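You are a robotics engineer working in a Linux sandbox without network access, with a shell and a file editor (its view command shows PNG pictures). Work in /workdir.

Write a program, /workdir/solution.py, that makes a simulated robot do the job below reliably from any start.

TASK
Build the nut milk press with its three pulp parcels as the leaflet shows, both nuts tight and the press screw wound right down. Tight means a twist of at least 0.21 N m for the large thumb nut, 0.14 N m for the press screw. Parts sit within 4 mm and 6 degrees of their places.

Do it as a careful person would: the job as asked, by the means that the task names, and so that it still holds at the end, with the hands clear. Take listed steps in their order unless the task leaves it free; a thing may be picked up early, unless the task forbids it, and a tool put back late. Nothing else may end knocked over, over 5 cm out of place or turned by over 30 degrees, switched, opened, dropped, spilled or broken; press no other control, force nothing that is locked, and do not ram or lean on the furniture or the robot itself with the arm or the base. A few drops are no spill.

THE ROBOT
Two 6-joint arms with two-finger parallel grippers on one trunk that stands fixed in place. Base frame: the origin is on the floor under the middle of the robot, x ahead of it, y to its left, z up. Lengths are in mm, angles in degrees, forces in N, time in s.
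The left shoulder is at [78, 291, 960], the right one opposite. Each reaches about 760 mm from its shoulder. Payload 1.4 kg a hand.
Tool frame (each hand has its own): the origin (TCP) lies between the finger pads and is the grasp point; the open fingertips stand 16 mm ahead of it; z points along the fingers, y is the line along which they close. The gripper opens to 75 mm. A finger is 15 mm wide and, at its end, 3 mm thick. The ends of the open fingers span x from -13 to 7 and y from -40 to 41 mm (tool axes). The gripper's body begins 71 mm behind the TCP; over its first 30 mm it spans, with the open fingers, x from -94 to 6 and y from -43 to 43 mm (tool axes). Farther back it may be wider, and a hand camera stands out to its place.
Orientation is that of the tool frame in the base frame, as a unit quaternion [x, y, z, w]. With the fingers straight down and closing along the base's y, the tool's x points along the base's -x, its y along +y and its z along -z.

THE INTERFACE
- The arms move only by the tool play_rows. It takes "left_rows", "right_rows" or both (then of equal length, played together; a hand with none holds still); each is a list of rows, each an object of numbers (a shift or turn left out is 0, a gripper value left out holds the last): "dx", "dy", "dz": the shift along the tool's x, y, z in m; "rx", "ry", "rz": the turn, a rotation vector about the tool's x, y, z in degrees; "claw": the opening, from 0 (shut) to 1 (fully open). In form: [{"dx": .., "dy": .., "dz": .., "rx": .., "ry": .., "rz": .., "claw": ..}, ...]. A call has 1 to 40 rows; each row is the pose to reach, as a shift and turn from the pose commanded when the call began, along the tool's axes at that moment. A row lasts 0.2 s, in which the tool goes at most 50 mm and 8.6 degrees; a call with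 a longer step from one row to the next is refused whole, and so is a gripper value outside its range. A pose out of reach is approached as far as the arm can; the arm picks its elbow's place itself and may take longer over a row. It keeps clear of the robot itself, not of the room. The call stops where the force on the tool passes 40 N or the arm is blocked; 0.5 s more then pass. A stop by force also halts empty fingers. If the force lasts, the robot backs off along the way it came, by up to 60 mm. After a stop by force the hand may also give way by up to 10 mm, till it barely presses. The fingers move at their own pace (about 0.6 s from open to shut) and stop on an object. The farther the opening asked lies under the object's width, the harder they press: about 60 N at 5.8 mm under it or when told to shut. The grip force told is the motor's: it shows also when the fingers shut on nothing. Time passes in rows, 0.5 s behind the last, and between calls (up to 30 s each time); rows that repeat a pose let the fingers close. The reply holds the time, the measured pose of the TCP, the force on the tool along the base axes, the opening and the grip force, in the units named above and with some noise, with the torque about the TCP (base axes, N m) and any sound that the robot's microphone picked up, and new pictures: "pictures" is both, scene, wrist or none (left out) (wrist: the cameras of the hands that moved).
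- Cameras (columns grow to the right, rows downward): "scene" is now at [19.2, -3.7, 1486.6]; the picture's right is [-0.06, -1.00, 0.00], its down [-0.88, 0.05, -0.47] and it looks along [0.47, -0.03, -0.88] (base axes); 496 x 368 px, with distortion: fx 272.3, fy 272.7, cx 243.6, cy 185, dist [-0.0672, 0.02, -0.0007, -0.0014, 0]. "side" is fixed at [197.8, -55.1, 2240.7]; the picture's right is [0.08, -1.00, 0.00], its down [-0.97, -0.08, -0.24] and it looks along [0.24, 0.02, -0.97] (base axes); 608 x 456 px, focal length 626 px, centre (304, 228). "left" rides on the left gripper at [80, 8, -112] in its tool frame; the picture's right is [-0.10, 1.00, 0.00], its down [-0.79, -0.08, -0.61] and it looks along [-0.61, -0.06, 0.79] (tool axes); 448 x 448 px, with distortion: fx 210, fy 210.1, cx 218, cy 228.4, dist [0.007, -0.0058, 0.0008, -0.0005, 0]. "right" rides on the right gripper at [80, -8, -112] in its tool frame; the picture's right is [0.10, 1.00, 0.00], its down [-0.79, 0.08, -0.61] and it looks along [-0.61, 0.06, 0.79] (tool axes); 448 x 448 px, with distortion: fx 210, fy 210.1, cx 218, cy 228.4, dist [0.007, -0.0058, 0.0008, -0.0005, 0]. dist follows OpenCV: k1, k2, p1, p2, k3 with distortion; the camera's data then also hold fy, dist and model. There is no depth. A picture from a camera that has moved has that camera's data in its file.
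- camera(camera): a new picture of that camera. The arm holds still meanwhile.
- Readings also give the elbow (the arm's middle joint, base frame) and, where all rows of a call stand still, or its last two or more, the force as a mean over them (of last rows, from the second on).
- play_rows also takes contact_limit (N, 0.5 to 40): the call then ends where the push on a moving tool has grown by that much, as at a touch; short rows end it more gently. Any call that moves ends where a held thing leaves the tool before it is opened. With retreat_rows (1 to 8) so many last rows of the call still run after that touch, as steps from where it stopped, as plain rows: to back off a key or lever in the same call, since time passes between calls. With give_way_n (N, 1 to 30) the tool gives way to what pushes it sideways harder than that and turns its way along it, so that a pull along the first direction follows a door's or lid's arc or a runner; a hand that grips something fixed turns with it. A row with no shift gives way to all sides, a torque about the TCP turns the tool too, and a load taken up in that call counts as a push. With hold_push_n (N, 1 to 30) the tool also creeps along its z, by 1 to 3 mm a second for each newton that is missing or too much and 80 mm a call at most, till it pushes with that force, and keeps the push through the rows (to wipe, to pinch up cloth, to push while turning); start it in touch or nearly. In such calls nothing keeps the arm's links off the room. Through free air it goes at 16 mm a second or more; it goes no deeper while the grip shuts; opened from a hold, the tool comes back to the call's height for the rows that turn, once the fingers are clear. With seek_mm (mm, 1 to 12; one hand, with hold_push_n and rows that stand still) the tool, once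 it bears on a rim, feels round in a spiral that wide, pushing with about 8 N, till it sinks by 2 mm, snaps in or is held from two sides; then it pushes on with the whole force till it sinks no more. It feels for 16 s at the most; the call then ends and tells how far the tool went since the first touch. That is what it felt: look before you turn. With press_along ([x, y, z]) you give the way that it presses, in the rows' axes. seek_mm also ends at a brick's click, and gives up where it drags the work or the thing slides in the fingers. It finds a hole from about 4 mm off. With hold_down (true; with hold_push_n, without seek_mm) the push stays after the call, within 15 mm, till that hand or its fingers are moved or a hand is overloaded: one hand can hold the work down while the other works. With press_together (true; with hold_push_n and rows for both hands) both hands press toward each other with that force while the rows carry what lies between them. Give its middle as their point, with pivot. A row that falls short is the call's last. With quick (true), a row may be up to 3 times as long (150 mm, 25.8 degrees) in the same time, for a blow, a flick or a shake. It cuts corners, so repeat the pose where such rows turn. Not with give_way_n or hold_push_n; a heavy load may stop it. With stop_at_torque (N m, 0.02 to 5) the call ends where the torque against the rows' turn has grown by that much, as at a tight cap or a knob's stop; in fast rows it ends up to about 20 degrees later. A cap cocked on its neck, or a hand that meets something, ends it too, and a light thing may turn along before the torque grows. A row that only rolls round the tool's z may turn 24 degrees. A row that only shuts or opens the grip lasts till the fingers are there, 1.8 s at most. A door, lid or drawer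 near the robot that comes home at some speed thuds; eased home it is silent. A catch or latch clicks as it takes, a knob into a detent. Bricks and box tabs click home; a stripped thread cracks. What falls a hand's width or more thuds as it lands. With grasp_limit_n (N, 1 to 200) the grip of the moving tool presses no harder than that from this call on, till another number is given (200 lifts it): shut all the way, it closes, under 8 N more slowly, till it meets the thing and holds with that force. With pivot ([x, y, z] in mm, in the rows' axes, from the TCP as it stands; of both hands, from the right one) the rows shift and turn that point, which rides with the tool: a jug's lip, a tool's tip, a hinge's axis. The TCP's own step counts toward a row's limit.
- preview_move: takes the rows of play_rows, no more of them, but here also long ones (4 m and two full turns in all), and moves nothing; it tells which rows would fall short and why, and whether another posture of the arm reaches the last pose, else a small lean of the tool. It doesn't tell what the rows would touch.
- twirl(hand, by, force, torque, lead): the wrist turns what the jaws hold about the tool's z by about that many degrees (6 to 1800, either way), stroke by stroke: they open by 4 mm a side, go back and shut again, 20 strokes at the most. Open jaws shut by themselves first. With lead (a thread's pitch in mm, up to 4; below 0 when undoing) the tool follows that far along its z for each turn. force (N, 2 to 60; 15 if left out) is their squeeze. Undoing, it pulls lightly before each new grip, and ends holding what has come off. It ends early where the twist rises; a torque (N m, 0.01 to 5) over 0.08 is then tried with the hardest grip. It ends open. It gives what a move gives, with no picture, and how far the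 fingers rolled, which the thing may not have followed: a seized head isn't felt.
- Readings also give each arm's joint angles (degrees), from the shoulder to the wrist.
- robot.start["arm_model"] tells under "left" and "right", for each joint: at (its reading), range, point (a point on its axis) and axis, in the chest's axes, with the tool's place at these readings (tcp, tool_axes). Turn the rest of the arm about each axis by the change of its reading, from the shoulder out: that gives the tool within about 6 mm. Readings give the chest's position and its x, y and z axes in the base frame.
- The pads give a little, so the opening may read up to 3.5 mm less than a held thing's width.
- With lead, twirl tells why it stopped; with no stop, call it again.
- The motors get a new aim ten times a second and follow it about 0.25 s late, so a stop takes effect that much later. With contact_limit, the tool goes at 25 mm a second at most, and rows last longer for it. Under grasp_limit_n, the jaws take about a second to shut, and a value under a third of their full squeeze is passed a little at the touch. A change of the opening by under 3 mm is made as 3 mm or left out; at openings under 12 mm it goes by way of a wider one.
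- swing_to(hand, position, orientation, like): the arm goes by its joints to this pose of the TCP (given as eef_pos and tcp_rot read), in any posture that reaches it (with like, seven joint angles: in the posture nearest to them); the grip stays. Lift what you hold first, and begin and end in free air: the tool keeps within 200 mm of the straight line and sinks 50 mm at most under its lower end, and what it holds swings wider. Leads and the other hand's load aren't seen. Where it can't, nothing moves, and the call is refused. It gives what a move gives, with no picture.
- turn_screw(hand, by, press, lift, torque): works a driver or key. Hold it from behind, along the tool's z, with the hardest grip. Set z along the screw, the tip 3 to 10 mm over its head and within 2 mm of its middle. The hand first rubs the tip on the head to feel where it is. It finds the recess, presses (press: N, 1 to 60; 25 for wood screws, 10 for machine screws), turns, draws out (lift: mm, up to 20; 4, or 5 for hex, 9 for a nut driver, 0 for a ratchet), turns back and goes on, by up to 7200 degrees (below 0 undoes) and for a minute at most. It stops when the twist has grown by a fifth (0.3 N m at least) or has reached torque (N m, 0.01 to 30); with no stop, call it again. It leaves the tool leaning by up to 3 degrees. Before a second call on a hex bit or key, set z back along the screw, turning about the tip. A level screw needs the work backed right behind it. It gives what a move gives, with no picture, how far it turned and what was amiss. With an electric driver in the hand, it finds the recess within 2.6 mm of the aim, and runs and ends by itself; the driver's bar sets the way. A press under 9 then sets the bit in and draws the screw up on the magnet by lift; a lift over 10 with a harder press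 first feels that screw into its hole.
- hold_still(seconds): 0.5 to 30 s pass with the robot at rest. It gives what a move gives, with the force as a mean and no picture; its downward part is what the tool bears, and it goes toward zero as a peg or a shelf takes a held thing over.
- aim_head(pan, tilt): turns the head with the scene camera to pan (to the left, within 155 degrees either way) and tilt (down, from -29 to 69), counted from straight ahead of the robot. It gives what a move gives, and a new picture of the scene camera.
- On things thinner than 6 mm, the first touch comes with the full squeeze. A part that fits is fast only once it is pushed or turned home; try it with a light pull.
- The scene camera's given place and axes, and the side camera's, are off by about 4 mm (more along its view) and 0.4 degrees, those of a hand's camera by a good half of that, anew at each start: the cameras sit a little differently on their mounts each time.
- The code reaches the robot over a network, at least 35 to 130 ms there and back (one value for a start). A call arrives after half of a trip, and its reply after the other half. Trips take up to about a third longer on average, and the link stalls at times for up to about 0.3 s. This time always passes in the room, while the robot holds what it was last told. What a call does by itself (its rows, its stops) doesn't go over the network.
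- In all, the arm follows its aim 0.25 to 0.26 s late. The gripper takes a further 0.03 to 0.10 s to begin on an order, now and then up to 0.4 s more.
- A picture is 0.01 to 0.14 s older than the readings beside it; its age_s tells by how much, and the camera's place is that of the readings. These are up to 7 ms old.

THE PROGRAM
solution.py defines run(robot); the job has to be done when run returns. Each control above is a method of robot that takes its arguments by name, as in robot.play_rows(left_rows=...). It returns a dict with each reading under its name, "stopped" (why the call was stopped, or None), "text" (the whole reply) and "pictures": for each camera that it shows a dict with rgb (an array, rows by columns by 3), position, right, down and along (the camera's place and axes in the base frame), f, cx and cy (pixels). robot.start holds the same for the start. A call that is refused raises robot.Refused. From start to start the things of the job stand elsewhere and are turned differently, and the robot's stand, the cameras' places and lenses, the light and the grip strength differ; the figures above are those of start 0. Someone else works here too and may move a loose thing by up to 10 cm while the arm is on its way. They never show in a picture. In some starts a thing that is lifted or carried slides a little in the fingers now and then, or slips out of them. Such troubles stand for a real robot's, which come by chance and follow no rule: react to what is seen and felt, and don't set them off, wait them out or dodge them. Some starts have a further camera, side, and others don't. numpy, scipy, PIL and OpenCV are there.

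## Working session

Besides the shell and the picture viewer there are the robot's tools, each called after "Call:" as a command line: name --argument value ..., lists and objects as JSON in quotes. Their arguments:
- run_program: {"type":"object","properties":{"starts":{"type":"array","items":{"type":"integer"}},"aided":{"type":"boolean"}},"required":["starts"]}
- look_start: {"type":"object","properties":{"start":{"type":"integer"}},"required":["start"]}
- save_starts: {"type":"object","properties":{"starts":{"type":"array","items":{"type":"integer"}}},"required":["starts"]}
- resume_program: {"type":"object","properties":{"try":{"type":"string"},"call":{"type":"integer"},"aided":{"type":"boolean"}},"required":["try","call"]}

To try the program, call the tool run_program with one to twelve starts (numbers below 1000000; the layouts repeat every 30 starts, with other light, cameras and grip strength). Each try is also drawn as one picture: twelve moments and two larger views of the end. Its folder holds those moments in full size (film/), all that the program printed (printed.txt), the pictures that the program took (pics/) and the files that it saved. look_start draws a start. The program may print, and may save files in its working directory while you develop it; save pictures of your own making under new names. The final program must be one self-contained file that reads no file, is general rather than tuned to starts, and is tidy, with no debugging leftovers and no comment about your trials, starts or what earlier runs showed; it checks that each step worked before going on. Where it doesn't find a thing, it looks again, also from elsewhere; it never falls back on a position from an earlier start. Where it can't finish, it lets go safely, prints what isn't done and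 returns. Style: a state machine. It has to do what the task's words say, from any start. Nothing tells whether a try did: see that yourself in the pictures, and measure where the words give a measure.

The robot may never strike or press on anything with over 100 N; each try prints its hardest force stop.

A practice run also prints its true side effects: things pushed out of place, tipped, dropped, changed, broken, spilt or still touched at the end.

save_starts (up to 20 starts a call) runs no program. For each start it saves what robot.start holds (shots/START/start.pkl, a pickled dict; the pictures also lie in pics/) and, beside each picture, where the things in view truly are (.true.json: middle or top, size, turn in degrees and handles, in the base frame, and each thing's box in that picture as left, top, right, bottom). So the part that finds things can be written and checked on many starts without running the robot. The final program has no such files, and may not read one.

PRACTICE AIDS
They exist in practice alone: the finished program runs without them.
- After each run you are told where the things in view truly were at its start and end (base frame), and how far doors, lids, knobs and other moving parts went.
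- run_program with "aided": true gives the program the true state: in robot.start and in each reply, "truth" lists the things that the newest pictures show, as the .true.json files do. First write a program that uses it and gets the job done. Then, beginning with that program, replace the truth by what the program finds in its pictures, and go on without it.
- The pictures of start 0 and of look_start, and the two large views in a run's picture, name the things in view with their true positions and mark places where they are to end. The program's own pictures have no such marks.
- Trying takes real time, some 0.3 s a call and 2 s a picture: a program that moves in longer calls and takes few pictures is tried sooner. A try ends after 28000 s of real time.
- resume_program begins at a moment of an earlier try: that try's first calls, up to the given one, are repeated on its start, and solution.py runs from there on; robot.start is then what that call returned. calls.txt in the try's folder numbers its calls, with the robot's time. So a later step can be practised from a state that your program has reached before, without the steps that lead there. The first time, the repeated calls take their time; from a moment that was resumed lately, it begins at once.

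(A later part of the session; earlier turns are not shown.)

```bash
cd /workdir && ls src dev && wc -l src/*.py && cat src/j_job.py
```

```text
dev:
ba.py
cal.py
ed.py
far.py
fing.py
harness.py
held.py
heldbench.py
lint.py
load.py
mk.py
mk.sh
plot.py
selfdata.py
servo0.py
sim.py
sims.sh
sitbench.py
sits.py
t_back.py
t_back2.py
t_col.py
t_collect.py
t_det.py
t_ekf.py
t_fric.py
t_lim.py
t_parcel.py
t_phys.py
t_self.py
t_strip.py
t_survey.py
t_walk.py
t_wind.py
t_x.py
tr.sh
x.py

src:
a_geometry.py
b_kinematics.py
c_shapes.py
d_view.py
d_wfind.py
e_world.py
f_arm.py
g_plan.py
h_skills.py
i_haul.py
j_job.py
   107 src/a_geometry.py
    69 src/b_kinematics.py
   214 src/c_shapes.py
   150 src/d_view.py
   139 src/d_wfind.py
   208 src/e_world.py
   271 src/f_arm.py
   239 src/g_plan.py
   350 src/h_skills.py
   253 src/i_haul.py
   424 src/j_job.py
  2424 total


# ------------------------------------------------------------------ the job

def leaning(kind, angle):
    """Tips a part about its lower edge on the side of negative y; about the opposite edge for an angle below zero."""
    edge = flat(0, -np.sign(angle) * SHAPES[kind].corners[:, 1].max())
    return edge @ pose(rot('x', angle), 0) @ inv(edge)


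class Step:
    """A step of the leaflet: the part, its seat on the base, and the edges (height, tolerance) it has to pass."""

    def __init__(self, kind, x, y, z, edges, clear=0.0, lean=0.0, beyond=0.0, draw=0.0, thread=0.0, torque=0.0):
        self.kind, self.seat = kind, flat(x, y, z)
        self.clear = clear                         # it is first brought so much farther from the plinth
        self.lean, self.beyond = lean, beyond      # it goes in near edge first, aimed so far beyond its seat,
        self.draw = draw                           # and is drawn so far toward the robot, up against its guide
        self.thread, self.torque = thread, torque  # it is wound down by so much, and tightened till the wrist reads this twist
        self.edges = [(height - z, tolerance) for height, tolerance in edges]
        self.rise = self.edges[0][0] + 18
        self.thing, self.fits, self.heights = None, 0, []

    def seats(self, arm, base):
        """The poses in which the part may be let go."""
        if self.thread:
            return [about(arm, base @ self.seat, -STROKE / 2)]
        away = np.sign(base[0, 1])
        T = base @ self.seat @ flat(0, away * self.beyond) @ leaning(self.kind, away * self.lean)
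        return [T] if self.kind == 'pan' else turns(self.kind, T)

    def suits(self, grasp):
        """A threaded part is held upright, and the pan so that the camera sees past it."""
        blind = self.kind == 'pan' and (grasp.T @ camera_mount(1))[1, 3] > 20
        return grasp.hold.final and not blind and not (self.thread and grasp.tilt)


STROKE = 180.0
OVER_POSTS = [(STUD_Z, 1.2), (SHOULDER_Z, 0.4)]
ON_STUDS = [(STUD_Z, 0.4)]
GUIDED = ('cup', 'sieve', 'pan', 'block')        # these may get caught on the rim or pins round their seat


def leaflet():
    return [Step('cup', 0, RING_Y, 14, [(19.4, 0.6)], clear=16, lean=7, beyond=4.5, draw=8),
            Step('sieve', 0, RING_Y, 38, [(50, 0.5)], clear=8),
            Step('pan', 0, POST_Y, 68, [(74, 0.6)], lean=4, beyond=4, draw=7),
            Step('short rack', 0, POST_Y, 72, [(77, 0.6)], lean=10, beyond=3, draw=5),
            Step('parcel', 0, POST_Y, 82, [(83, 0.6)], lean=10, beyond=2.8),
            Step('rack', 0, POST_Y, 98, OVER_POSTS),
            Step('parcel', 0, POST_Y, 106, [(107, 0.6)]),
            Step('rack', 0, POST_Y, 122, OVER_POSTS),
            Step('parcel', 0, POST_Y, 130, [(131, 0.6)]),
            Step('board', 0, POST_Y, 146, OVER_POSTS),
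            Step('block', 0, POST_Y, 157.5, [(162, 0.5)]),
            Step('bar', 0, POST_Y, 178, ON_STUDS),
            Step('collar', -POST_X, POST_Y, 192, ON_STUDS),
            Step('collar', POST_X, POST_Y, 192, ON_STUDS),
            Step('nut', -POST_X, POST_Y, 200, ON_STUDS, thread=9, torque=0.55),
            Step('nut', POST_X, POST_Y, 200, ON_STUDS, thread=9, torque=0.55),
            Step('screw', 0, POST_Y, 173.5, [(192, 0.4)], thread=14, torque=0.48)]


class Job(Hands):
    """The state machine: each state is a method that returns the next one."""

    def __init__(self, robot):
        super().__init__(robot)
        self.steps, self.done = leaflet(), 0
        self.tries = self.troubles = self.moves = 0
        self.aimed_at = self.haul = None

    @property
    def step(self):
        return self.steps[self.done]

    def seat(self):
        """Where the held part is to go, by the newest sight of the base."""
        return self.world.base.T @ self.aimed_at

    def run(self, state):
        while state:
            trace(state)
            try:
                state = state()
            except (Trouble, self.robot.Refused) as trouble:
                note('Trouble:', trouble)
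                self.troubles += 1
                state = self.recover
            self.tries += 1
            if state and (self.troubles > 7 or self.tries > 80):
                state = self.give_up

    def wake(self):
        for arm in self.arms:
            arm.jump(inverse(arm.root, arm.station(230, arm.q[0] * arm.side, 1030, 10)))
        return self.survey

    def survey(self):
        self.overview()
        self.scan(self.right, 14)
        self.scan(self.left)
        self.world.trim_table()
        return self.search

    def loose(self, kind):
        return [thing for thing in self.world.known if thing.kind == kind and not thing.fitted]

    def final_grasps(self, step, base, obstacles):
        """The grasps with which the left arm can set the step's part on the base, as {grasp: (cost, seat)}."""
        return options(self.left, obstacles, filter(step.suits, GRASPS[step.kind]), step.seats(self.left, base), step.rise - step.thread, snug=True)

    def shift(self, thing, wanted, kept=()):
        """Moves a part to a free spot, or at least draws it nearer."""
        move = choose_move(self.world, self.arms, thing, wanted, kept)
        if move:
            cost, arm, grasp, start, end = move
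            trace('   shift', thing.kind, arm.name, cost, 'tilt', grasp.tilt, grasp.hold.x, grasp.hold.y, thing.place[:2, 3], yaw_of(thing.place), end[:2, 3], yaw_of(end))
            if not thing.arm:
                self.pick(arm, thing, grasp, start)
            self.put(arm, end)
        return bool(move)

    def set_aside(self, things, sweep, base):
        """Moves one of these things off the outlines of the sweep."""
        empty = Obstacles(self.world, self.world.things, [(self.world.base.shape, base)])
        for thing in sorted(things, key=lambda thing: -np.linalg.norm(thing.T[:3, 3] - self.left.root)):
            steps = [step for step in self.steps if step.kind == thing.kind]
            if steps and thing.kind != 'screw' and self.shift(thing, self.final_grasps(steps[-1], base, empty), sweep):
                return True
        return False

    def draw_nearer(self, thing):
        """Drags a part that no hand can take, or first clears the way for that."""
        if takeable(self.arms, Obstacles(self.world, [thing]), thing.kind, thing.T):
            return False
        drag = choose_drag(self.world, self.arms, thing)
        if drag:
            arm, hook, shift, poses, blocking = drag
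            if not self.set_aside(blocking, [thing.shape.footprint(T) for T in poses], self.world.base.T):
                self.draw_in(thing, arm, hook, shift)
        return bool(drag)

    def place_base(self):
        site, base = Site(self.world, self.left), self.world.base
        if not self.haul or any(thing.kind == 'holder' for thing in site.in_the_way(self.haul)):
            self.haul = site.plan()
        steps = self.haul
        trace('   base', base.T[:2, 3], yaw_of(base.T), site.reach, np.abs([post_at(base.T, post) - site.root for post in (0, 1)]))
        if not steps:
            return self.fetch
        things = list(site.in_the_way(steps))
        trace('   plan', ''.join(str(post) for post, _ in steps), steps[-1][1][:2, 3], yaw_of(steps[-1][1]), [thing.kind for thing in things])
        margin = Shape().box(0, 244, 200, 0, 1)
        if not (self.set_aside(things, [margin.footprint(T) for _, T in steps], steps[-1][1]) or any(map(self.draw_nearer, things))):
            tolerated = next(things[:n] for n in range(len(things) + 1) if site.clear_part(steps, things[:n]))
            self.haul = None
            self.pull(site.clear_part(steps, tolerated), tolerated)
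        return self.place_base

    def choose_grasp(self, things, lean=0):
        """The grasps that serve for the step, and the cheapest way to take one of these things: cost, thing, grasp, pose."""
        step, arm = self.step, self.left
        finals = self.final_grasps(step, self.world.base.T, Obstacles(self.world, [thing for thing in things if thing.fitted]))
        if not finals:
            raise Trouble(f'no grasp for setting the {step.kind} in')
        plans = []
        for thing in things:
            starts = turns(step.kind, upright(thing) @ leaning(step.kind, lean))
            plans += [(cost + finals[grasp][0] - grasp.cost, thing, grasp, start) for grasp, (cost, start) in
                      options(arm, Obstacles(self.world, [thing]), finals, starts, HOVER, thing.fitted).items()]
        plan = min(plans, key=lambda plan: plan[0], default=None)
        if plan:
            self.aimed_at = inv(self.world.base.T) @ finals[plan[2]][1]
        return finals, plan

    def fetch(self):
        """Gets the next part into the left hand."""
        step, things = self.step, self.loose(self.step.kind)
        if step.thing and step.thing.fitted:
            return self.wind if step.thread else self.revisit
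        if not things:
            return self.search
        finals, plan = self.choose_grasp(things)
        best = min(cost for cost, _ in finals.values())
        trace('   fetch', step.kind, 'best', best, 'plan', plan and plan[0])
        if not plan or plan[0] > best + 20 + 20 * self.moves:
            self.moves += 1
            things.sort(key=lambda thing: np.linalg.norm(thing.T[:3, 3] - self.left.root))
            if any(self.shift(thing, finals) for thing in things):
                return self.fetch
        if not plan:
            if any(map(self.draw_nearer, things)):
                return self.fetch
            raise Trouble(f'no way to take the {step.kind}')
        trace('   take', 'tilt', plan[2].tilt, plan[2].hold.x, plan[2].hold.y, plan[3][:2, 3], yaw_of(plan[3]))
        self.pick(self.left, *plan[1:])
        return self.fit

    def revisit(self, anyway=False):
        """Has another look at a part that was left on the press, and takes it up again unless it sits after all."""
        thing, arm = self.step.thing, self.left
        plan = next(filter(None, (self.choose_grasp([thing], lean)[1] for lean in (0, 4, -4, 7, -7, 10, -10))), None)
        if not plan:
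            self.travel(arm, raised(about(arm, self.world.base.T @ self.step.seat, 25 * (self.troubles % 3 - 1)) @ tool((0, 0, 0), 0, 15), 110), 75)
            if self.sits(3.8):
                return self.advance
            raise Trouble(f'no way to take the {thing.kind} off the press')
        grasp, start = plan[2:]
        thing.T = thing.T @ flat(0, 0, 0, yaw_of(start) - yaw_of(thing.T))
        hold = inv(upright(thing)) @ start @ grasp.T
        self.travel(arm, raised(start @ grasp.T, HOVER), grasp.opening)
        if self.sits(3.5) and not anyway:
            return self.advance
        self.take(arm, thing, grasp, upright(thing) @ hold)
        return self.fit

    def step_back(self):
        """The part underneath may be why this one doesn't fit: sets this one aside, and that one in afresh."""
        self.shift(self.left.held, {})
        self.done -= 1
        return self.revisit(anyway=True)

    def fit(self):
        """Sets the held part on the press."""
        step, arm, thing = self.step, self.left, self.left.held
        step.fits += 1
        if step.fits == 3 and self.done and self.steps[self.done - 1].draw:
            return self.step_back
        self.travel(arm, arm.reachable(shifted(self.seat() @ inv(thing.T), self.world.base.T[:3, :3] @ (0, -step.clear, step.rise))))
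        self.inspect(arm, 4)
        for lip, tolerance in step.edges:
            self.thread(arm, self.seat, lip, lip - step.thread, tolerance, step.draw)
        if lip - step.thread > 8:
            arm.follow(arm.line(raised(self.seat() @ inv(thing.T), -5), 0.2))
            self.inspect(arm, 0.5)
            trace('   down', untwist(inv(self.seat()) @ thing.place))
        step.thing, thing.fitted = thing, True
        if step.thread:
            self.centre(thing.place[2, 3] - 1)
            arm.held, step.heights = None, []
            self.let_go()
            return self.wind
        self.release(arm, HOVER, self.world.base.T @ step.seat)
        return self.check

    def sits(self, slack=3.2):
        """Whether the step's part lies in its place. It is fitted to a new picture lying flat, and also tipped and raised."""
        thing, view = self.step.thing, self.inspect(self.left, 1)
        seat, (length, _, tall) = raised(self.world.base.T @ self.step.seat, 0.5), thing.shape.size
        tips, lying = thing.kind in GUIDED, levelled(thing.T, seat)
        leans = [(0, 0)] + [(side * 8, 0) for side in (-1, 1) if tips] + [(0, side * min(8, 450 / length)) for side in (-1, 1)]
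        starts = [lying @ flat(0, 0, tall + rise) @ twist(np.array([0, 0, 0, *lean, 0.0])) @ flat(0, 0, -tall)
                  for lean in leans for rise in (0, 5)]
        level = self.world.best_fit(view, thing, [lying, pose(lying[:3, :3], seat[:3, 3])], (3, 3, 0.05, 0.02, 0.02, 3))
        free = self.world.best_fit(view, thing, starts + [thing.T] * tips, (3, 3, 3, 4 if tips else 0.05, 4, 3))
        raised_up = free[2][2, 3] > seat[2, 3] - 1.5
        fit = free if free[1] > level[1] + (0.05 if tips and raised_up else 0.1 if raised_up else 0.2) else level
        trace('   lies', *level[:2], (inv(seat) @ level[2])[:2, 3], 'free', *free[:2], (inv(seat) @ free[2])[:3, 3], tilt_of(free[2]), 'let go', (inv(seat) @ thing.T)[:3, 3], fit is free)
        let_go, found = inv(seat) @ thing.T, inv(seat) @ fit[2]
        self.adopt(fit)
        turn = wrap(yaw_of(found), thing.shape.period) if thing.shape.period >= 180 else 0
        aside = min(np.hypot(*found[:2, 3]), np.hypot(*(found + let_go)[:2, 3]) / 2)
        if aside > slack or abs(found[2, 3]) > 3 or abs(turn) > 4 or tips and tilt_of(found) > max(2.6, 180 / length):
            return False
        self.world.put(thing, levelled(thing.T, seat), (1, 1, 0.5, 0.2, 0.2, 1))
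        return True

    def adopt(self, fit):
        """Takes a fit for the pose of the step's part. After a poor one the part counts as lost."""
        quality, _, T = fit
        if quality < 0.55:
            self.step.thing.lost = True
            raise Trouble(f'the {self.step.kind} is not seen on the press')
        self.world.put(self.step.thing, T, (1, 1, 0.7, 0.3, 0.3, 1))

    def height(self):
        """Sees how far above its seat the threaded part is."""
        thing, view = self.step.thing, self.inspect(self.left, 1)
        seat = self.world.base.T @ self.step.seat
        starts = [flat(*seat[:2, 3], thing.T[2, 3] + rise, yaw) for rise in (-4, 0, 4) for yaw in range(0, int(thing.shape.period) or 1, 15)]
        fit = self.world.best_fit(view, thing, starts, (0.8, 0.8, 3, 0.8, 0.8, 8))
        trace('   lies', *fit[:2], (inv(seat) @ fit[2])[:3, 3])
        self.adopt(fit)
        self.centre(thing.T[2, 3])
        return thing.T[2, 3] - seat[2, 3]

    def centre(self, height):
        """Takes the threaded part to be upright on its axis, at this height."""
        thing = self.step.thing
        self.world.put(thing, flat(*(self.world.base.T @ self.step.seat)[:2, 3], height, yaw_of(thing.place)), (0.5, 0.5, 1.5, 1, 1, 3))

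    def regrip(self, roll, squeeze):
        """Takes the threaded part with the hand turned by roll; tells how far above its seat it is."""
        arm, thing = self.left, self.step.thing
        grasp = GRASPS[thing.kind][0]
        if gap(arm.pose, thing.T @ grasp.T)[0] < 12:
            self.turn(arm, thing, roll, free=True)
        else:
            self.travel(arm, arm.reachable(raised(about(arm, thing.T, roll) @ grasp.T, 24)), grasp.opening + 4)
            self.inspect(arm, 4)
            arm.follow(arm.line(about(arm, thing.T, roll) @ grasp.T, 0.15), free=True)
        height = self.height()
        arm.trim(about(arm, thing.T, roll) @ grasp.T, 1.5)
        arm.relax()
        arm.grip(0, grasp_limit_n=squeeze)
        if abs(arm.opening - grasp.hold.width - 1) > 6:
            raise Trouble(f'the jaws missed the {thing.kind}')
        return height

    def let_go(self):
        self.left.relax()
        self.left.grip(GRASPS[self.step.kind][0].opening + 4)

    def twist_felt(self):
        return self.left.reply['left_wrist_torque'][2]

    def wind(self):
        """Gives the threaded part half a turn with a light grip."""
        heights = self.step.heights
        heights.append(self.regrip(-STROKE / 2, 15))
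        binds = self.turn(self.left, self.step.thing, STROKE / 2, 1.5, stop_at_torque=0.15) or self.twist_felt() > 0.27
        stalled = len(heights) > 4 and heights[-1] > heights[-5] - 0.8
        self.let_go()
        if heights[-1] < 3.5:
            return self.tighten if binds or stalled else self.wind
        return self.unwind if stalled else self.wind

    def unwind(self):
        """Turns a part back that has made no headway, so that its thread may catch afresh."""
        self.regrip(STROKE / 2, 30)
        self.turn(self.left, self.step.thing, -STROKE / 2, -1)
        self.let_go()
        self.step.heights = []
        return self.wind

    def tighten(self):
        """Turns on in short steps with a hard grip till the wrist feels the twist."""
        step, arm = self.step, self.left
        self.regrip(-60, 60)
        for end in range(-54, 80, 6):
            self.turn(arm, step.thing, end, 0.0, 0.4)
            if self.twist_felt() > step.torque:
                self.let_go()
                arm.follow(arm.line(arm.reachable(raised(arm.pose, 30))))
                return self.check
        self.let_go()
        return self.tighten

    def check(self):
        """Goes on if the part that was let go sits in its place; else it is fetched again."""
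        if not (self.height() < 4.5 if self.step.thread else self.sits()):
            raise Trouble(f'the {self.step.kind} does not sit')
        return self.advance

    def advance(self):
        note(f'Step {self.done + 1} done: {self.step.kind}')
        self.done += 1
        self.tries = self.troubles = self.moves = 0
        self.left.shunned, self.right.shunned = [], []
        return self.fetch if self.done < len(self.steps) else self.finish

    def finish(self):
        self.back_off(self.left)
        for arm in self.arms:
            self.park(arm)
        note('The press is built.')

    def search(self):
        """Looks for what is missing, with the head and then with the hands' cameras from further places."""
        looks = [lambda: self.overview(), lambda: self.overview(-18), lambda: self.overview(40), lambda: self.scan(self.left, -16),
                 lambda: self.scan(self.right), lambda: self.scan(self.left, 16), lambda: self.scan(self.right, 32)]
        for look in looks:
            if any(self.world.missing(kind) for kind in LOOKS if kind != 'holder'):
                look()
        trace('   missing', [kind for kind in LOOKS if self.world.missing(kind)])
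        if self.world.missing('holder') and not self.world.missing('screw'):
            self.world.add('holder', self.world.of_kind('screw')[0].T, 1)
        for thing in self.world.things:
            thing.lost &= not thing.fitted
        if self.world.missing('base') or not (self.loose(self.step.kind) or self.step.thing and self.step.thing.fitted):
            raise Trouble(f'the {"base" if self.world.missing("base") else self.step.kind} is nowhere to be seen')
        return self.fetch if self.done else self.place_base

    def write_off(self, arm):
        """Notes that the held thing has fallen: onto its seat if it was over that, else to somewhere on the table."""
        thing, place, seat = arm.held, arm.held.place, self.world.base.T @ self.step.seat
        arm.held, thing.fitted = None, thing.kind == self.step.kind and np.linalg.norm(place[:2, 3] - seat[:2, 3]) < 25
        self.world.put(thing, flat(*place[:2, 3], seat[2, 3] if thing.fitted else TABLE, yaw_of(place)), LYING)
        thing.lost = not thing.fitted
        if thing.fitted:
            self.step.thing = thing

    def clear_hands(self):
        """Takes the hands clear and sets down what they still hold."""
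        for arm in self.arms:
            arm.relax(rows=2)
            if arm.held and abs(arm.opening - arm.grasp.hold.width + 1) > 5:
                self.write_off(arm)
            if not arm.held and arm.squeeze > 3:
                arm.grip(arm.opening + 16)
            self.back_off(arm)
            if arm.held:
                arm.held.fitted = False
                if not self.shift(arm.held, {}):
                    raise Trouble(f'no place to set the {arm.held.kind} down')

    def recover(self):
        if self.errand:
            self.errand[0].shunned.append(self.errand[1])
        self.haul = self.errand = None
        unsure = [base for base in self.world.of_kind('base') if (base.quality or 1) < 0.55]
        self.clear_hands()
        if self.done == len(self.steps):
            return self.finish
        self.overview(also=unsure)
        return self.search if all(arm.calibrated for arm in self.arms) else self.survey

    def give_up(self):
        with suppress(Trouble, self.robot.Refused):
            self.clear_hands()
            for arm in self.arms:
                self.park(arm)
        note('Not done:', ', '.join(step.kind for step in self.steps[self.done:]) or 'taking the hands back')
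```

```bash
cd /workdir && cat src/h_skills.py
```

```text
# ------------------------------------------------------------------ looking, picking and placing

HOVER = 40.0
SURVEY = [(230, -8, 985, 0, 0), (440, -30, 1030, 22, 0), (260, -40, 985, 0, 20),
          (440, 0, 1030, 22, -15), (230, 35, 985, 0, -20), (440, 32, 1030, 22, 15)]


def note(*words):
    print(*words, flush=True)


def about(arm, T, roll):
    """The upright pose at T's place that is turned clockwise by roll from the arm's heading."""
    return flat(*T[:3, 3], bearing(T[:3, 3] - arm.root) - roll)


def upright(thing):
    """The level pose that is nearest to a thing's, at the height where it is gripped."""
    hold = PARTS[thing.kind].holds[0]
    point = flat(0, hold.y, (hold.low + hold.high) / 2)
    return flat(*(thing.T @ point)[:3, 3], yaw_of(thing.T)) @ inv(point)


class Hands:
    """What the two arms can do with the things in the world."""

    def __init__(self, robot):
        self.robot, self.world = robot, World()
        self.left, self.right = self.arms = [Arm(robot, self.world, name) for name in ('left', 'right')]
        self.left.both = self.right.both = self.arms
        self.drag = 10.0               # the force that it takes to slide the base
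        self.errand = None             # the arm that was last sent somewhere, and the pose it was sent to

    def go(self, arm, goal, opening):
        """Takes an arm round the things on the table to the joint angles goal."""
        if arm.adrift:
            self.back_off(arm)
            arm.jump(arm.q)
        corners = route(arm, Obstacles(self.world), goal, max(arm.opening, opening or 0))
        arm.follow(arm.pace(corners), opening, free=True)

    def park(self, arm):
        rest = inverse(arm.root, arm.station(230, 75, 1030, 10))
        if np.abs(arm.q - rest).max() > 6:
            self.go(arm, rest, 75)

    def travel(self, arm, T, opening=None):
        self.errand, goal = (arm, T), arm.solve(T)
        if goal is None:
            raise Trouble(f'out of the {arm.name} arm\'s reach')
        self.park(self.right if arm is self.left else self.left)
        self.go(arm, goal, opening)

    def back_off(self, arm):
        """Takes the hand up until it is clear, drawing it in where the arm is too short for that."""
        obstacles = Obstacles(self.world)
        for _ in range(10):
            if obstacles.allow(arm, arm.q, arm.opening, ROOMY, arm.held):
                break
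            try:
                goals = arm.line(arm.reachable(raised(arm.pose, 24)), 0.3)
            except Trouble:
                goals = arm.pace([arm.q, np.clip(arm.q - (0, 3, 0, 0, 0, 0), JOINT_LOW + 2, JOINT_HIGH - 2)], 0.3)
            arm.follow(goals)

    def overview(self, pan=12, also=()):
        """Checks with the head's camera where the loose things lie, and looks for those that are missing."""
        for arm in self.arms:
            self.park(arm)
        view = View(self.robot.aim_head(pan=pan, tilt=55)['pictures']['scene'])
        unsure = [thing for thing in self.world.known if not thing.fitted and thing.kind not in ('base', 'holder')] + list(also)
        for thing in unsure:
            thing.lost = True
        self.world.search(view, head=True)
        for thing in unsure:
            thing.lost &= not self.world.vacant(thing.kind, thing.T)

    def scan(self, arm, turn=0):
        """Looks over the arm's side of the table; this also calibrates the arm."""
        views, obstacles = [], Obstacles(self.world)
        for reach, heading, height, tilt, roll in SURVEY:
            q = inverse(arm.root, arm.station(reach, heading + turn, height, tilt, roll))
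            if obstacles.allow(arm, q, 75, ROOMY):
                self.travel(arm, arm.true_pose(q), 75)
                views.append(arm.view())
        if not arm.calibrated:
            arm.find_mount(views)
        for view in views:
            self.world.search(arm.take_in(view))

    def confirm(self, arm, thing):
        """Makes sure from close by that the thing is where it is believed to be, unless another one hides it."""
        self.world.doubt([thing], LYING * [1.5, 1.5, 1, 1, 1, 1.0 * bool(thing.shape.period)])
        view = arm.look()
        before, quality = thing.T, thing.quality
        thing.lost = True
        self.world.search(view)
        trace('   confirm', thing.kind, quality, thing.lost, gap(before, thing.T)[0])
        if thing.lost and (quality is None or quality > 0.57):
            thing.lost = False
        if thing.lost or gap(before, thing.T)[0] > 15:
            raise Trouble(f'the {thing.kind} has been moved')
        if thing.T is not before:
            arm.look()

    def widest(self, arm, thing, grasp, T):
        """The widest opening, up to the grasp's own, at which the fingers are clear of the other things at the pose T."""
        obstacles, least = Obstacles(self.world, [thing]), grasp.hold.width + 10
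        return next((width for width in np.arange(grasp.opening, least, -3) if obstacles.allow(arm, arm.q, width, T=T)), least)

    def pick(self, arm, thing, grasp, start):
        """Takes a thing up from the table."""
        self.world.put(thing, start, LYING * 1.5)
        self.travel(arm, raised(start @ grasp.T, HOVER), grasp.opening)
        self.confirm(arm, thing)
        self.take(arm, thing, grasp, thing.T @ grasp.T)

    def take(self, arm, thing, grasp, target):
        """Goes down from above to the pose target, grips the thing and lifts it."""
        above, opening = raised(target, grasp.hold.high - grasp.hold.low + 6), self.widest(arm, thing, grasp, target)
        arm.follow(arm.line(above), opening, free=True)
        arm.trim(above, 2.5)
        arm.follow(arm.line(target, 0.15))
        arm.trim(target, 1.5)
        trace('   at grasp', untwist(inv(target) @ arm.pose))
        if arm.pose[2, 3] - target[2, 3] > grasp.hold.high - grasp.hold.low - 2:
            raise Trouble(f'the fingers do not get down beside the {thing.kind}')
        arm.relax()
        arm.grip(0, grasp_limit_n=PARTS[thing.kind].squeeze)
        trace('   closed', arm.opening, arm.squeeze)
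        if abs(arm.opening - grasp.hold.width + 1) > 5:
            arm.grip(opening)
            raise Trouble(f'the jaws missed the {thing.kind}')
        T = inv(arm.pose) @ thing.T
        T = twist(np.r_[0, 0, 0, -untwist(T @ grasp.T)[3:] * (1, 0, bool(thing.shape.period))]) @ T
        T[1, 3] -= apply(T, np.array([grasp.hold.x, grasp.hold.y, (grasp.hold.low + grasp.hold.high) / 2]))[1]
        self.world.put(thing, T, [1.0, 1.0, 0.8, 1, 1, 1], arm)
        arm.held, arm.grasp = thing, grasp
        arm.follow(arm.line(arm.reachable(raised(arm.pose, HOVER))))
        if thing.fitted:
            thing.fitted = False
            self.back_off(arm)
        self.inspect(arm)
        trace('   lifted', thing.quality, untwist(inv(T) @ thing.T), 'z', thing.place[2, 3] - TABLE)

    def inspect(self, arm, shift=0.0):
        """Takes a picture at rest. The held thing may have slid in the fingers, and the press by about shift on the table."""
        arm.relax()
        view, held, base = arm.view(), arm.held, self.world.base
        if held:
            self.world.doubt([held], (0.5, 0.1, 0.5, 0.15, 0.6, 0.15), np.eye(4))
        for doubt in (shift, 6, 15):
            self.world.doubt(self.world.press, LYING * [doubt, doubt, 1, 1, 1, doubt / 4])
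            arm.take_in(view)
            if not shift or (base.quality or 0) > 0.7:
                break
        if shift and (base.quality or 0) < 0.55:
            raise Trouble('the base is not where it was')
        if held:
            self.follow_slide(arm, view)
        return view

    def follow_slide(self, arm, view):
        """Fits the held thing afresh, slid or turned in the fingers, and takes that pose if it is clearly closer."""
        thing = arm.held
        kept = self.world.best_fit(view, thing, [thing.place], np.full(6, 0.3))
        slides = [(0, 0, 0), (0, 7, 0), (5, 7, 0), (-5, 7, 0), (0, -5, 0), (0, 0, 10), (0, 0, -10)]
        slides += [(0, 0, side * turn) for side in (-1, 1) for turn in (20, 28, 36, 44) if kept[0] < 0.55]
        starts = [arm.pose @ pose(rot('y', turn), (x, 0, z + 8)) @ flat(0, 0, -8) @ thing.T for x, z, turn in slides]
        _, closeness, T = fit = self.world.best_fit(view, thing, starts, (2.5, 2.5, 2.5, 2, 2, 1))
        trace('     held', *kept[:2], *fit[:2], untwist(inv(arm.pose) @ fit[2] @ inv(thing.T)))
        sunk = T[2, 3] < kept[2][2, 3] - 2
        if closeness > kept[1] + (0.07 if sunk else 0.13):
            self.world.put(thing, inv(arm.pose) @ T, (1.5, 1.5, 1.5, 1.5, 1.5, 1), arm)
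            arm.take_in(view)

    def release(self, arm, rise, ground):
        """Lets the held thing go onto the level surface that passes through the pose ground."""
        thing, grasp = arm.held, arm.grasp
        opening = self.widest(arm, thing, grasp, arm.pose)
        self.world.put(thing, levelled(thing.place, ground), np.full(6, 1.2))
        arm.held = None
        arm.relax()
        arm.grip(opening)
        arm.follow(arm.line(arm.reachable(raised(arm.pose, 12)), 0.2))
        arm.follow(arm.line(arm.reachable(raised(arm.pose, rise - 12))), grasp.opening)

    def put(self, arm, target):
        """Sets the held thing down on the table."""
        thing = arm.held

        def over(height):
            return arm.reachable(raised(target @ inv(thing.T), height))

        self.travel(arm, over(HOVER))
        self.inspect(arm)
        arm.follow(arm.line(over(6)), free=True)
        arm.follow(arm.line(over(-6), 0.15))
        trace('   put', untwist(inv(target) @ thing.place))
        self.release(arm, HOVER, target)
        arm.look()
        self.world.put(thing, levelled(thing.T, target), LYING * 1.5)

    def motions(self, arm):
        """How the held thing's origin and heading change with one degree of each joint."""
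        _, points, axes = chain(arm.root, arm.q)
        return np.vstack([np.radians(np.cross(axes, arm.held.place[:3, 3] - points)).T, axes[:, 2]])

    def align(self, arm, target, tolerance):
        """Trims the wrist until lowering the shoulder alone would land the held thing on the target."""
        oblong = arm.held.shape.period >= 180
        joints = [1, 3, 4, 5] if oblong else [1, 3, 4]
        misses = []
        for _ in range(8):
            place, J, change = arm.held.place, self.motions(arm), np.zeros(6)
            miss = np.r_[target[:3, 3] - place[:3, 3], wrap(yaw_of(target) - yaw_of(place))]
            change[joints] = np.linalg.solve(J[:len(joints), joints], miss[:len(joints)])
            change[1] = 0
            wrist = J @ change
            misses.append(np.hypot(*wrist[:2]) + abs(np.radians(wrist[3])) * arm.held.shape.size[0] / 2 * oblong)
            if np.hypot(*wrist[:2]) + abs(np.radians(wrist[3])) * arm.held.shape.size[0] / 2 * oblong < tolerance:
                break
            arm.pulse(change)
        trace('     align', np.array(misses))

    def land(self, arm, target, tolerance, depth, draw):
        """Lowers the held thing through the pose target() and on by depth, drawing it in half way; tells how deep it got."""
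        thing = arm.held
        arm.follow(arm.line(raised(target() @ inv(thing.T), 5), 0.25), free=True)
        for _ in range(2):
            self.inspect(arm, 0.5)
            trace('   hover', thing.quality, self.world.base.quality, untwist(inv(target()) @ thing.place))
            self.align(arm, target(), tolerance)
        J, height = self.motions(arm), thing.place[2, 3] - target()[2, 3]
        down, inward = np.eye(6)[1] / -J[2, 1], np.eye(6)[3] / np.hypot(*J[:2, 3])
        path = [(share * (height + depth / 2), 0) for share in (0.15, 0.4, 0.7, 1)]
        path += [(height + depth / 2, share * draw) for share in (0.3, 0.7, 1, 1) if draw]
        path += [(height + share * depth, draw) for share in (0.75, 1)]
        arm.follow([arm.q + down * sunk + inward * drawn for sunk, drawn in path])
        trace('   lowered', untwist(inv(target()) @ thing.place))
        self.inspect(arm, 0.5)
        half = thing.shape.corners.max(0) * (1, 1, 0)
        heights = apply(inv(target()) @ thing.place, np.clip(thing.shape.corners, -half, half))[:, 2]
        trace('   seen', thing.quality, untwist(inv(target()) @ thing.place), 'proud', heights.max())
        return -heights.max()

    def thread(self, arm, seat, lip, room, tolerance, draw):
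        """Gets the held thing past an edge lip above the pose seat(), with room to sink in; aims a little aside when it catches."""
        for attempt in range(9):
            aside = rot('z', 137 * attempt)[:, 0] * 0.45 * np.sqrt(max(0, attempt - 1)) + (0, 0, lip)
            if self.land(arm, lambda: shifted(seat(), aside), tolerance, min(room, 8) + 3.5, draw) > min(0.4 * room, 3) or room < 2:
                return
        raise Trouble(f'the {arm.held.kind} does not go in')

    def roll_of(self, arm, thing):
        """How far the hand that is round a threaded part is turned clockwise from the arm's heading."""
        return wrap(bearing(thing.T[:3, 3] - arm.root) - yaw_of(arm.pose @ inv(GRASPS[thing.kind][0].T)))

    def turn(self, arm, thing, end, sink=0.0, speed=1.0, **options):
        """Rolls the hand round a threaded part's axis up to the angle end; tells whether a rising twist stopped it."""
        start = self.roll_of(arm, thing)
        poses = [about(arm, raised(thing.T, -sink * share), start + (end - start) * share) @ GRASPS[thing.kind][0].T
                 for share in np.linspace(0, 1, int(abs(end - start) / 10) + 2)]
        goals = [arm.solve(arm.reachable(T)) for T in poses]
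        if any(q is None for q in goals):
            raise Trouble(f'the {arm.name} arm can\'t turn the {thing.kind} there')
        try:
            arm.follow(arm.pace([arm.q] + goals, speed), **options)
        except Trouble:
            if 'torque' not in (arm.reply['stopped'] or ''):
                raise
        trace('     turned', start, self.roll_of(arm, thing), bool(arm.reply['stopped']), 'lag', arm.aim - arm.q, arm.reply['left_force'], arm.reply['left_wrist_torque'], arm.opening, arm.squeeze)
        return bool(arm.reply['stopped'])

    def pull(self, steps, tolerated):
        """Takes the base by a post and draws it on, planning anew as it goes, for as long as that post serves."""
        arm, base, post = self.left, self.world.base, steps[0][0]
        height, tilt = choose_post_grip(self.world, arm, post, first_leg(steps))

        def grip():
            return post_grip(arm, post_at(base.T, post), height, tilt)

        def standoff(T):
            back = -rot('z', bearing(T[:3, 3] - arm.root))[:, 0]
            poses = [shifted(T, back * far + (0, 0, up)) for far, up in ((50, 10), (25, 60), (0, 115))]
            return next((U for U in poses if arm.solve(U, 1) is not None), poses[-1])

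        self.travel(arm, standoff(grip()), 56)
        self.world.doubt(self.world.press, LYING * [2, 2, 1, 1, 1, 1])
        arm.look()
        if (base.quality or 0) < 0.4:
            raise Trouble('the base is not where it was')
        arm.follow(arm.line(shifted(grip(), grip()[:3, 2] * (4, 4, 0)), 0.3), free=True)
        arm.relax()
        arm.grip(0, grasp_limit_n=45)
        trace('   post', post, height, tilt, base.quality, arm.opening)
        for _ in range(20 * (8 < arm.opening < 18)):
            shifts = [post_at(T, post) - post_at(base.T, post) for T in first_leg(steps)]
            if not self.tug(post, [shift for shift in shifts if abs(shift) < 56][-1:] or shifts[:1], height, tilt):
                break
            site = Site(self.world, arm)
            steps = site.clear_part(site.plan(post), tolerated)
            if not steps or steps[0][0] != post:
                break
        arm.grip(56)
        arm.follow(arm.line(standoff(arm.pose)))
        self.overview(also=[] if (base.quality or 0) > 0.5 else [base])

    def tug(self, post, shifts, height, tilt):
        """Draws the held post a short way, leaning into the base's friction; tells whether the grip is still good."""
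        arm, base, shift = self.left, self.world.base, shifts[0]
        start, way = planar(arm.pose)[0], shift / abs(shift)
        goals = [arm.solve(post_grip(arm, start + shift * share, height, tilt)) for share in (0, 0.1, 0.3, 0.5, 0.7, 0.9, 1, 1)]
        if any(q is None for q in goals) or not Obstacles(self.world, self.world.press).allow(arm, goals[-1], 14):
            return False
        force = np.array([way.real, way.imag, 0]) * self.drag
        arm.send([aim + arm.push(force, q) for aim, q in zip(arm.lead(goals)[0], goals)])
        tipped = arm.pose[2, 3] - TABLE - height
        arm.relax(rows=2)
        arm.relax()
        before = post_at(base.T, post)
        guess = dragged(base.T, POSTS[post], planar(arm.pose)[0] - start)[-1]
        self.world.move(base, guess, 5)
        arm.look()
        moved, slip = (post_at(base.T, post) - before) / way, post_at(base.T, post) - planar(arm.pose)[0]
        trace('     tug', self.drag, np.round(shift), np.round(moved), 'up', tipped, 'slip', np.round(slip), base.quality, untwist(inv(guess) @ base.T)[[0, 1, 5]], base.T[:2, 3], yaw_of(base.T))
        self.drag = np.clip(self.drag + np.clip(0.12 * (abs(shift) - moved.real), -3, 3), 2, 16)
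        outward = (slip * np.exp(-1j * np.radians(bearing(arm.pose[:2, 2])))).real
        return tipped < 12 and outward < 7 and abs(slip) < 16 and (base.quality or 0) > 0.4

    def draw_in(self, thing, arm, hook, shift):
        """Lays the shut fingers behind a far part and draws it along the table."""
        local = inv(thing.T) @ hook
        self.back_off(arm)
        arm.grip(0, grasp_limit_n=20)
        self.travel(arm, raised(hook, 30))
        self.confirm(arm, thing)
        hook = arm.reachable(thing.T @ local)
        arm.follow(arm.line(hook, 0.2))
        trace('   hooked', thing.T[:2, 3], yaw_of(thing.T), arm.pose[:3, 3] - hook[:3, 3], arm.q)
        goals = [arm.q] * 2 + arm.line(shifted(hook, shift), 0.2)
        force = shift / np.linalg.norm(shift) * 2 - (0, 0, 3.5)
        arm.send([aim + arm.push(force, q) for aim, q in zip(arm.lead(goals)[0], goals)])
        trace('   drawn', shift, arm.pose[:3, 3] - hook[:3, 3])
        arm.relax()
        arm.follow(arm.line(arm.reachable(raised(arm.pose, 35))))
        self.overview()
        trace('   now at', thing.lost, thing.T[:2, 3], yaw_of(thing.T))
```

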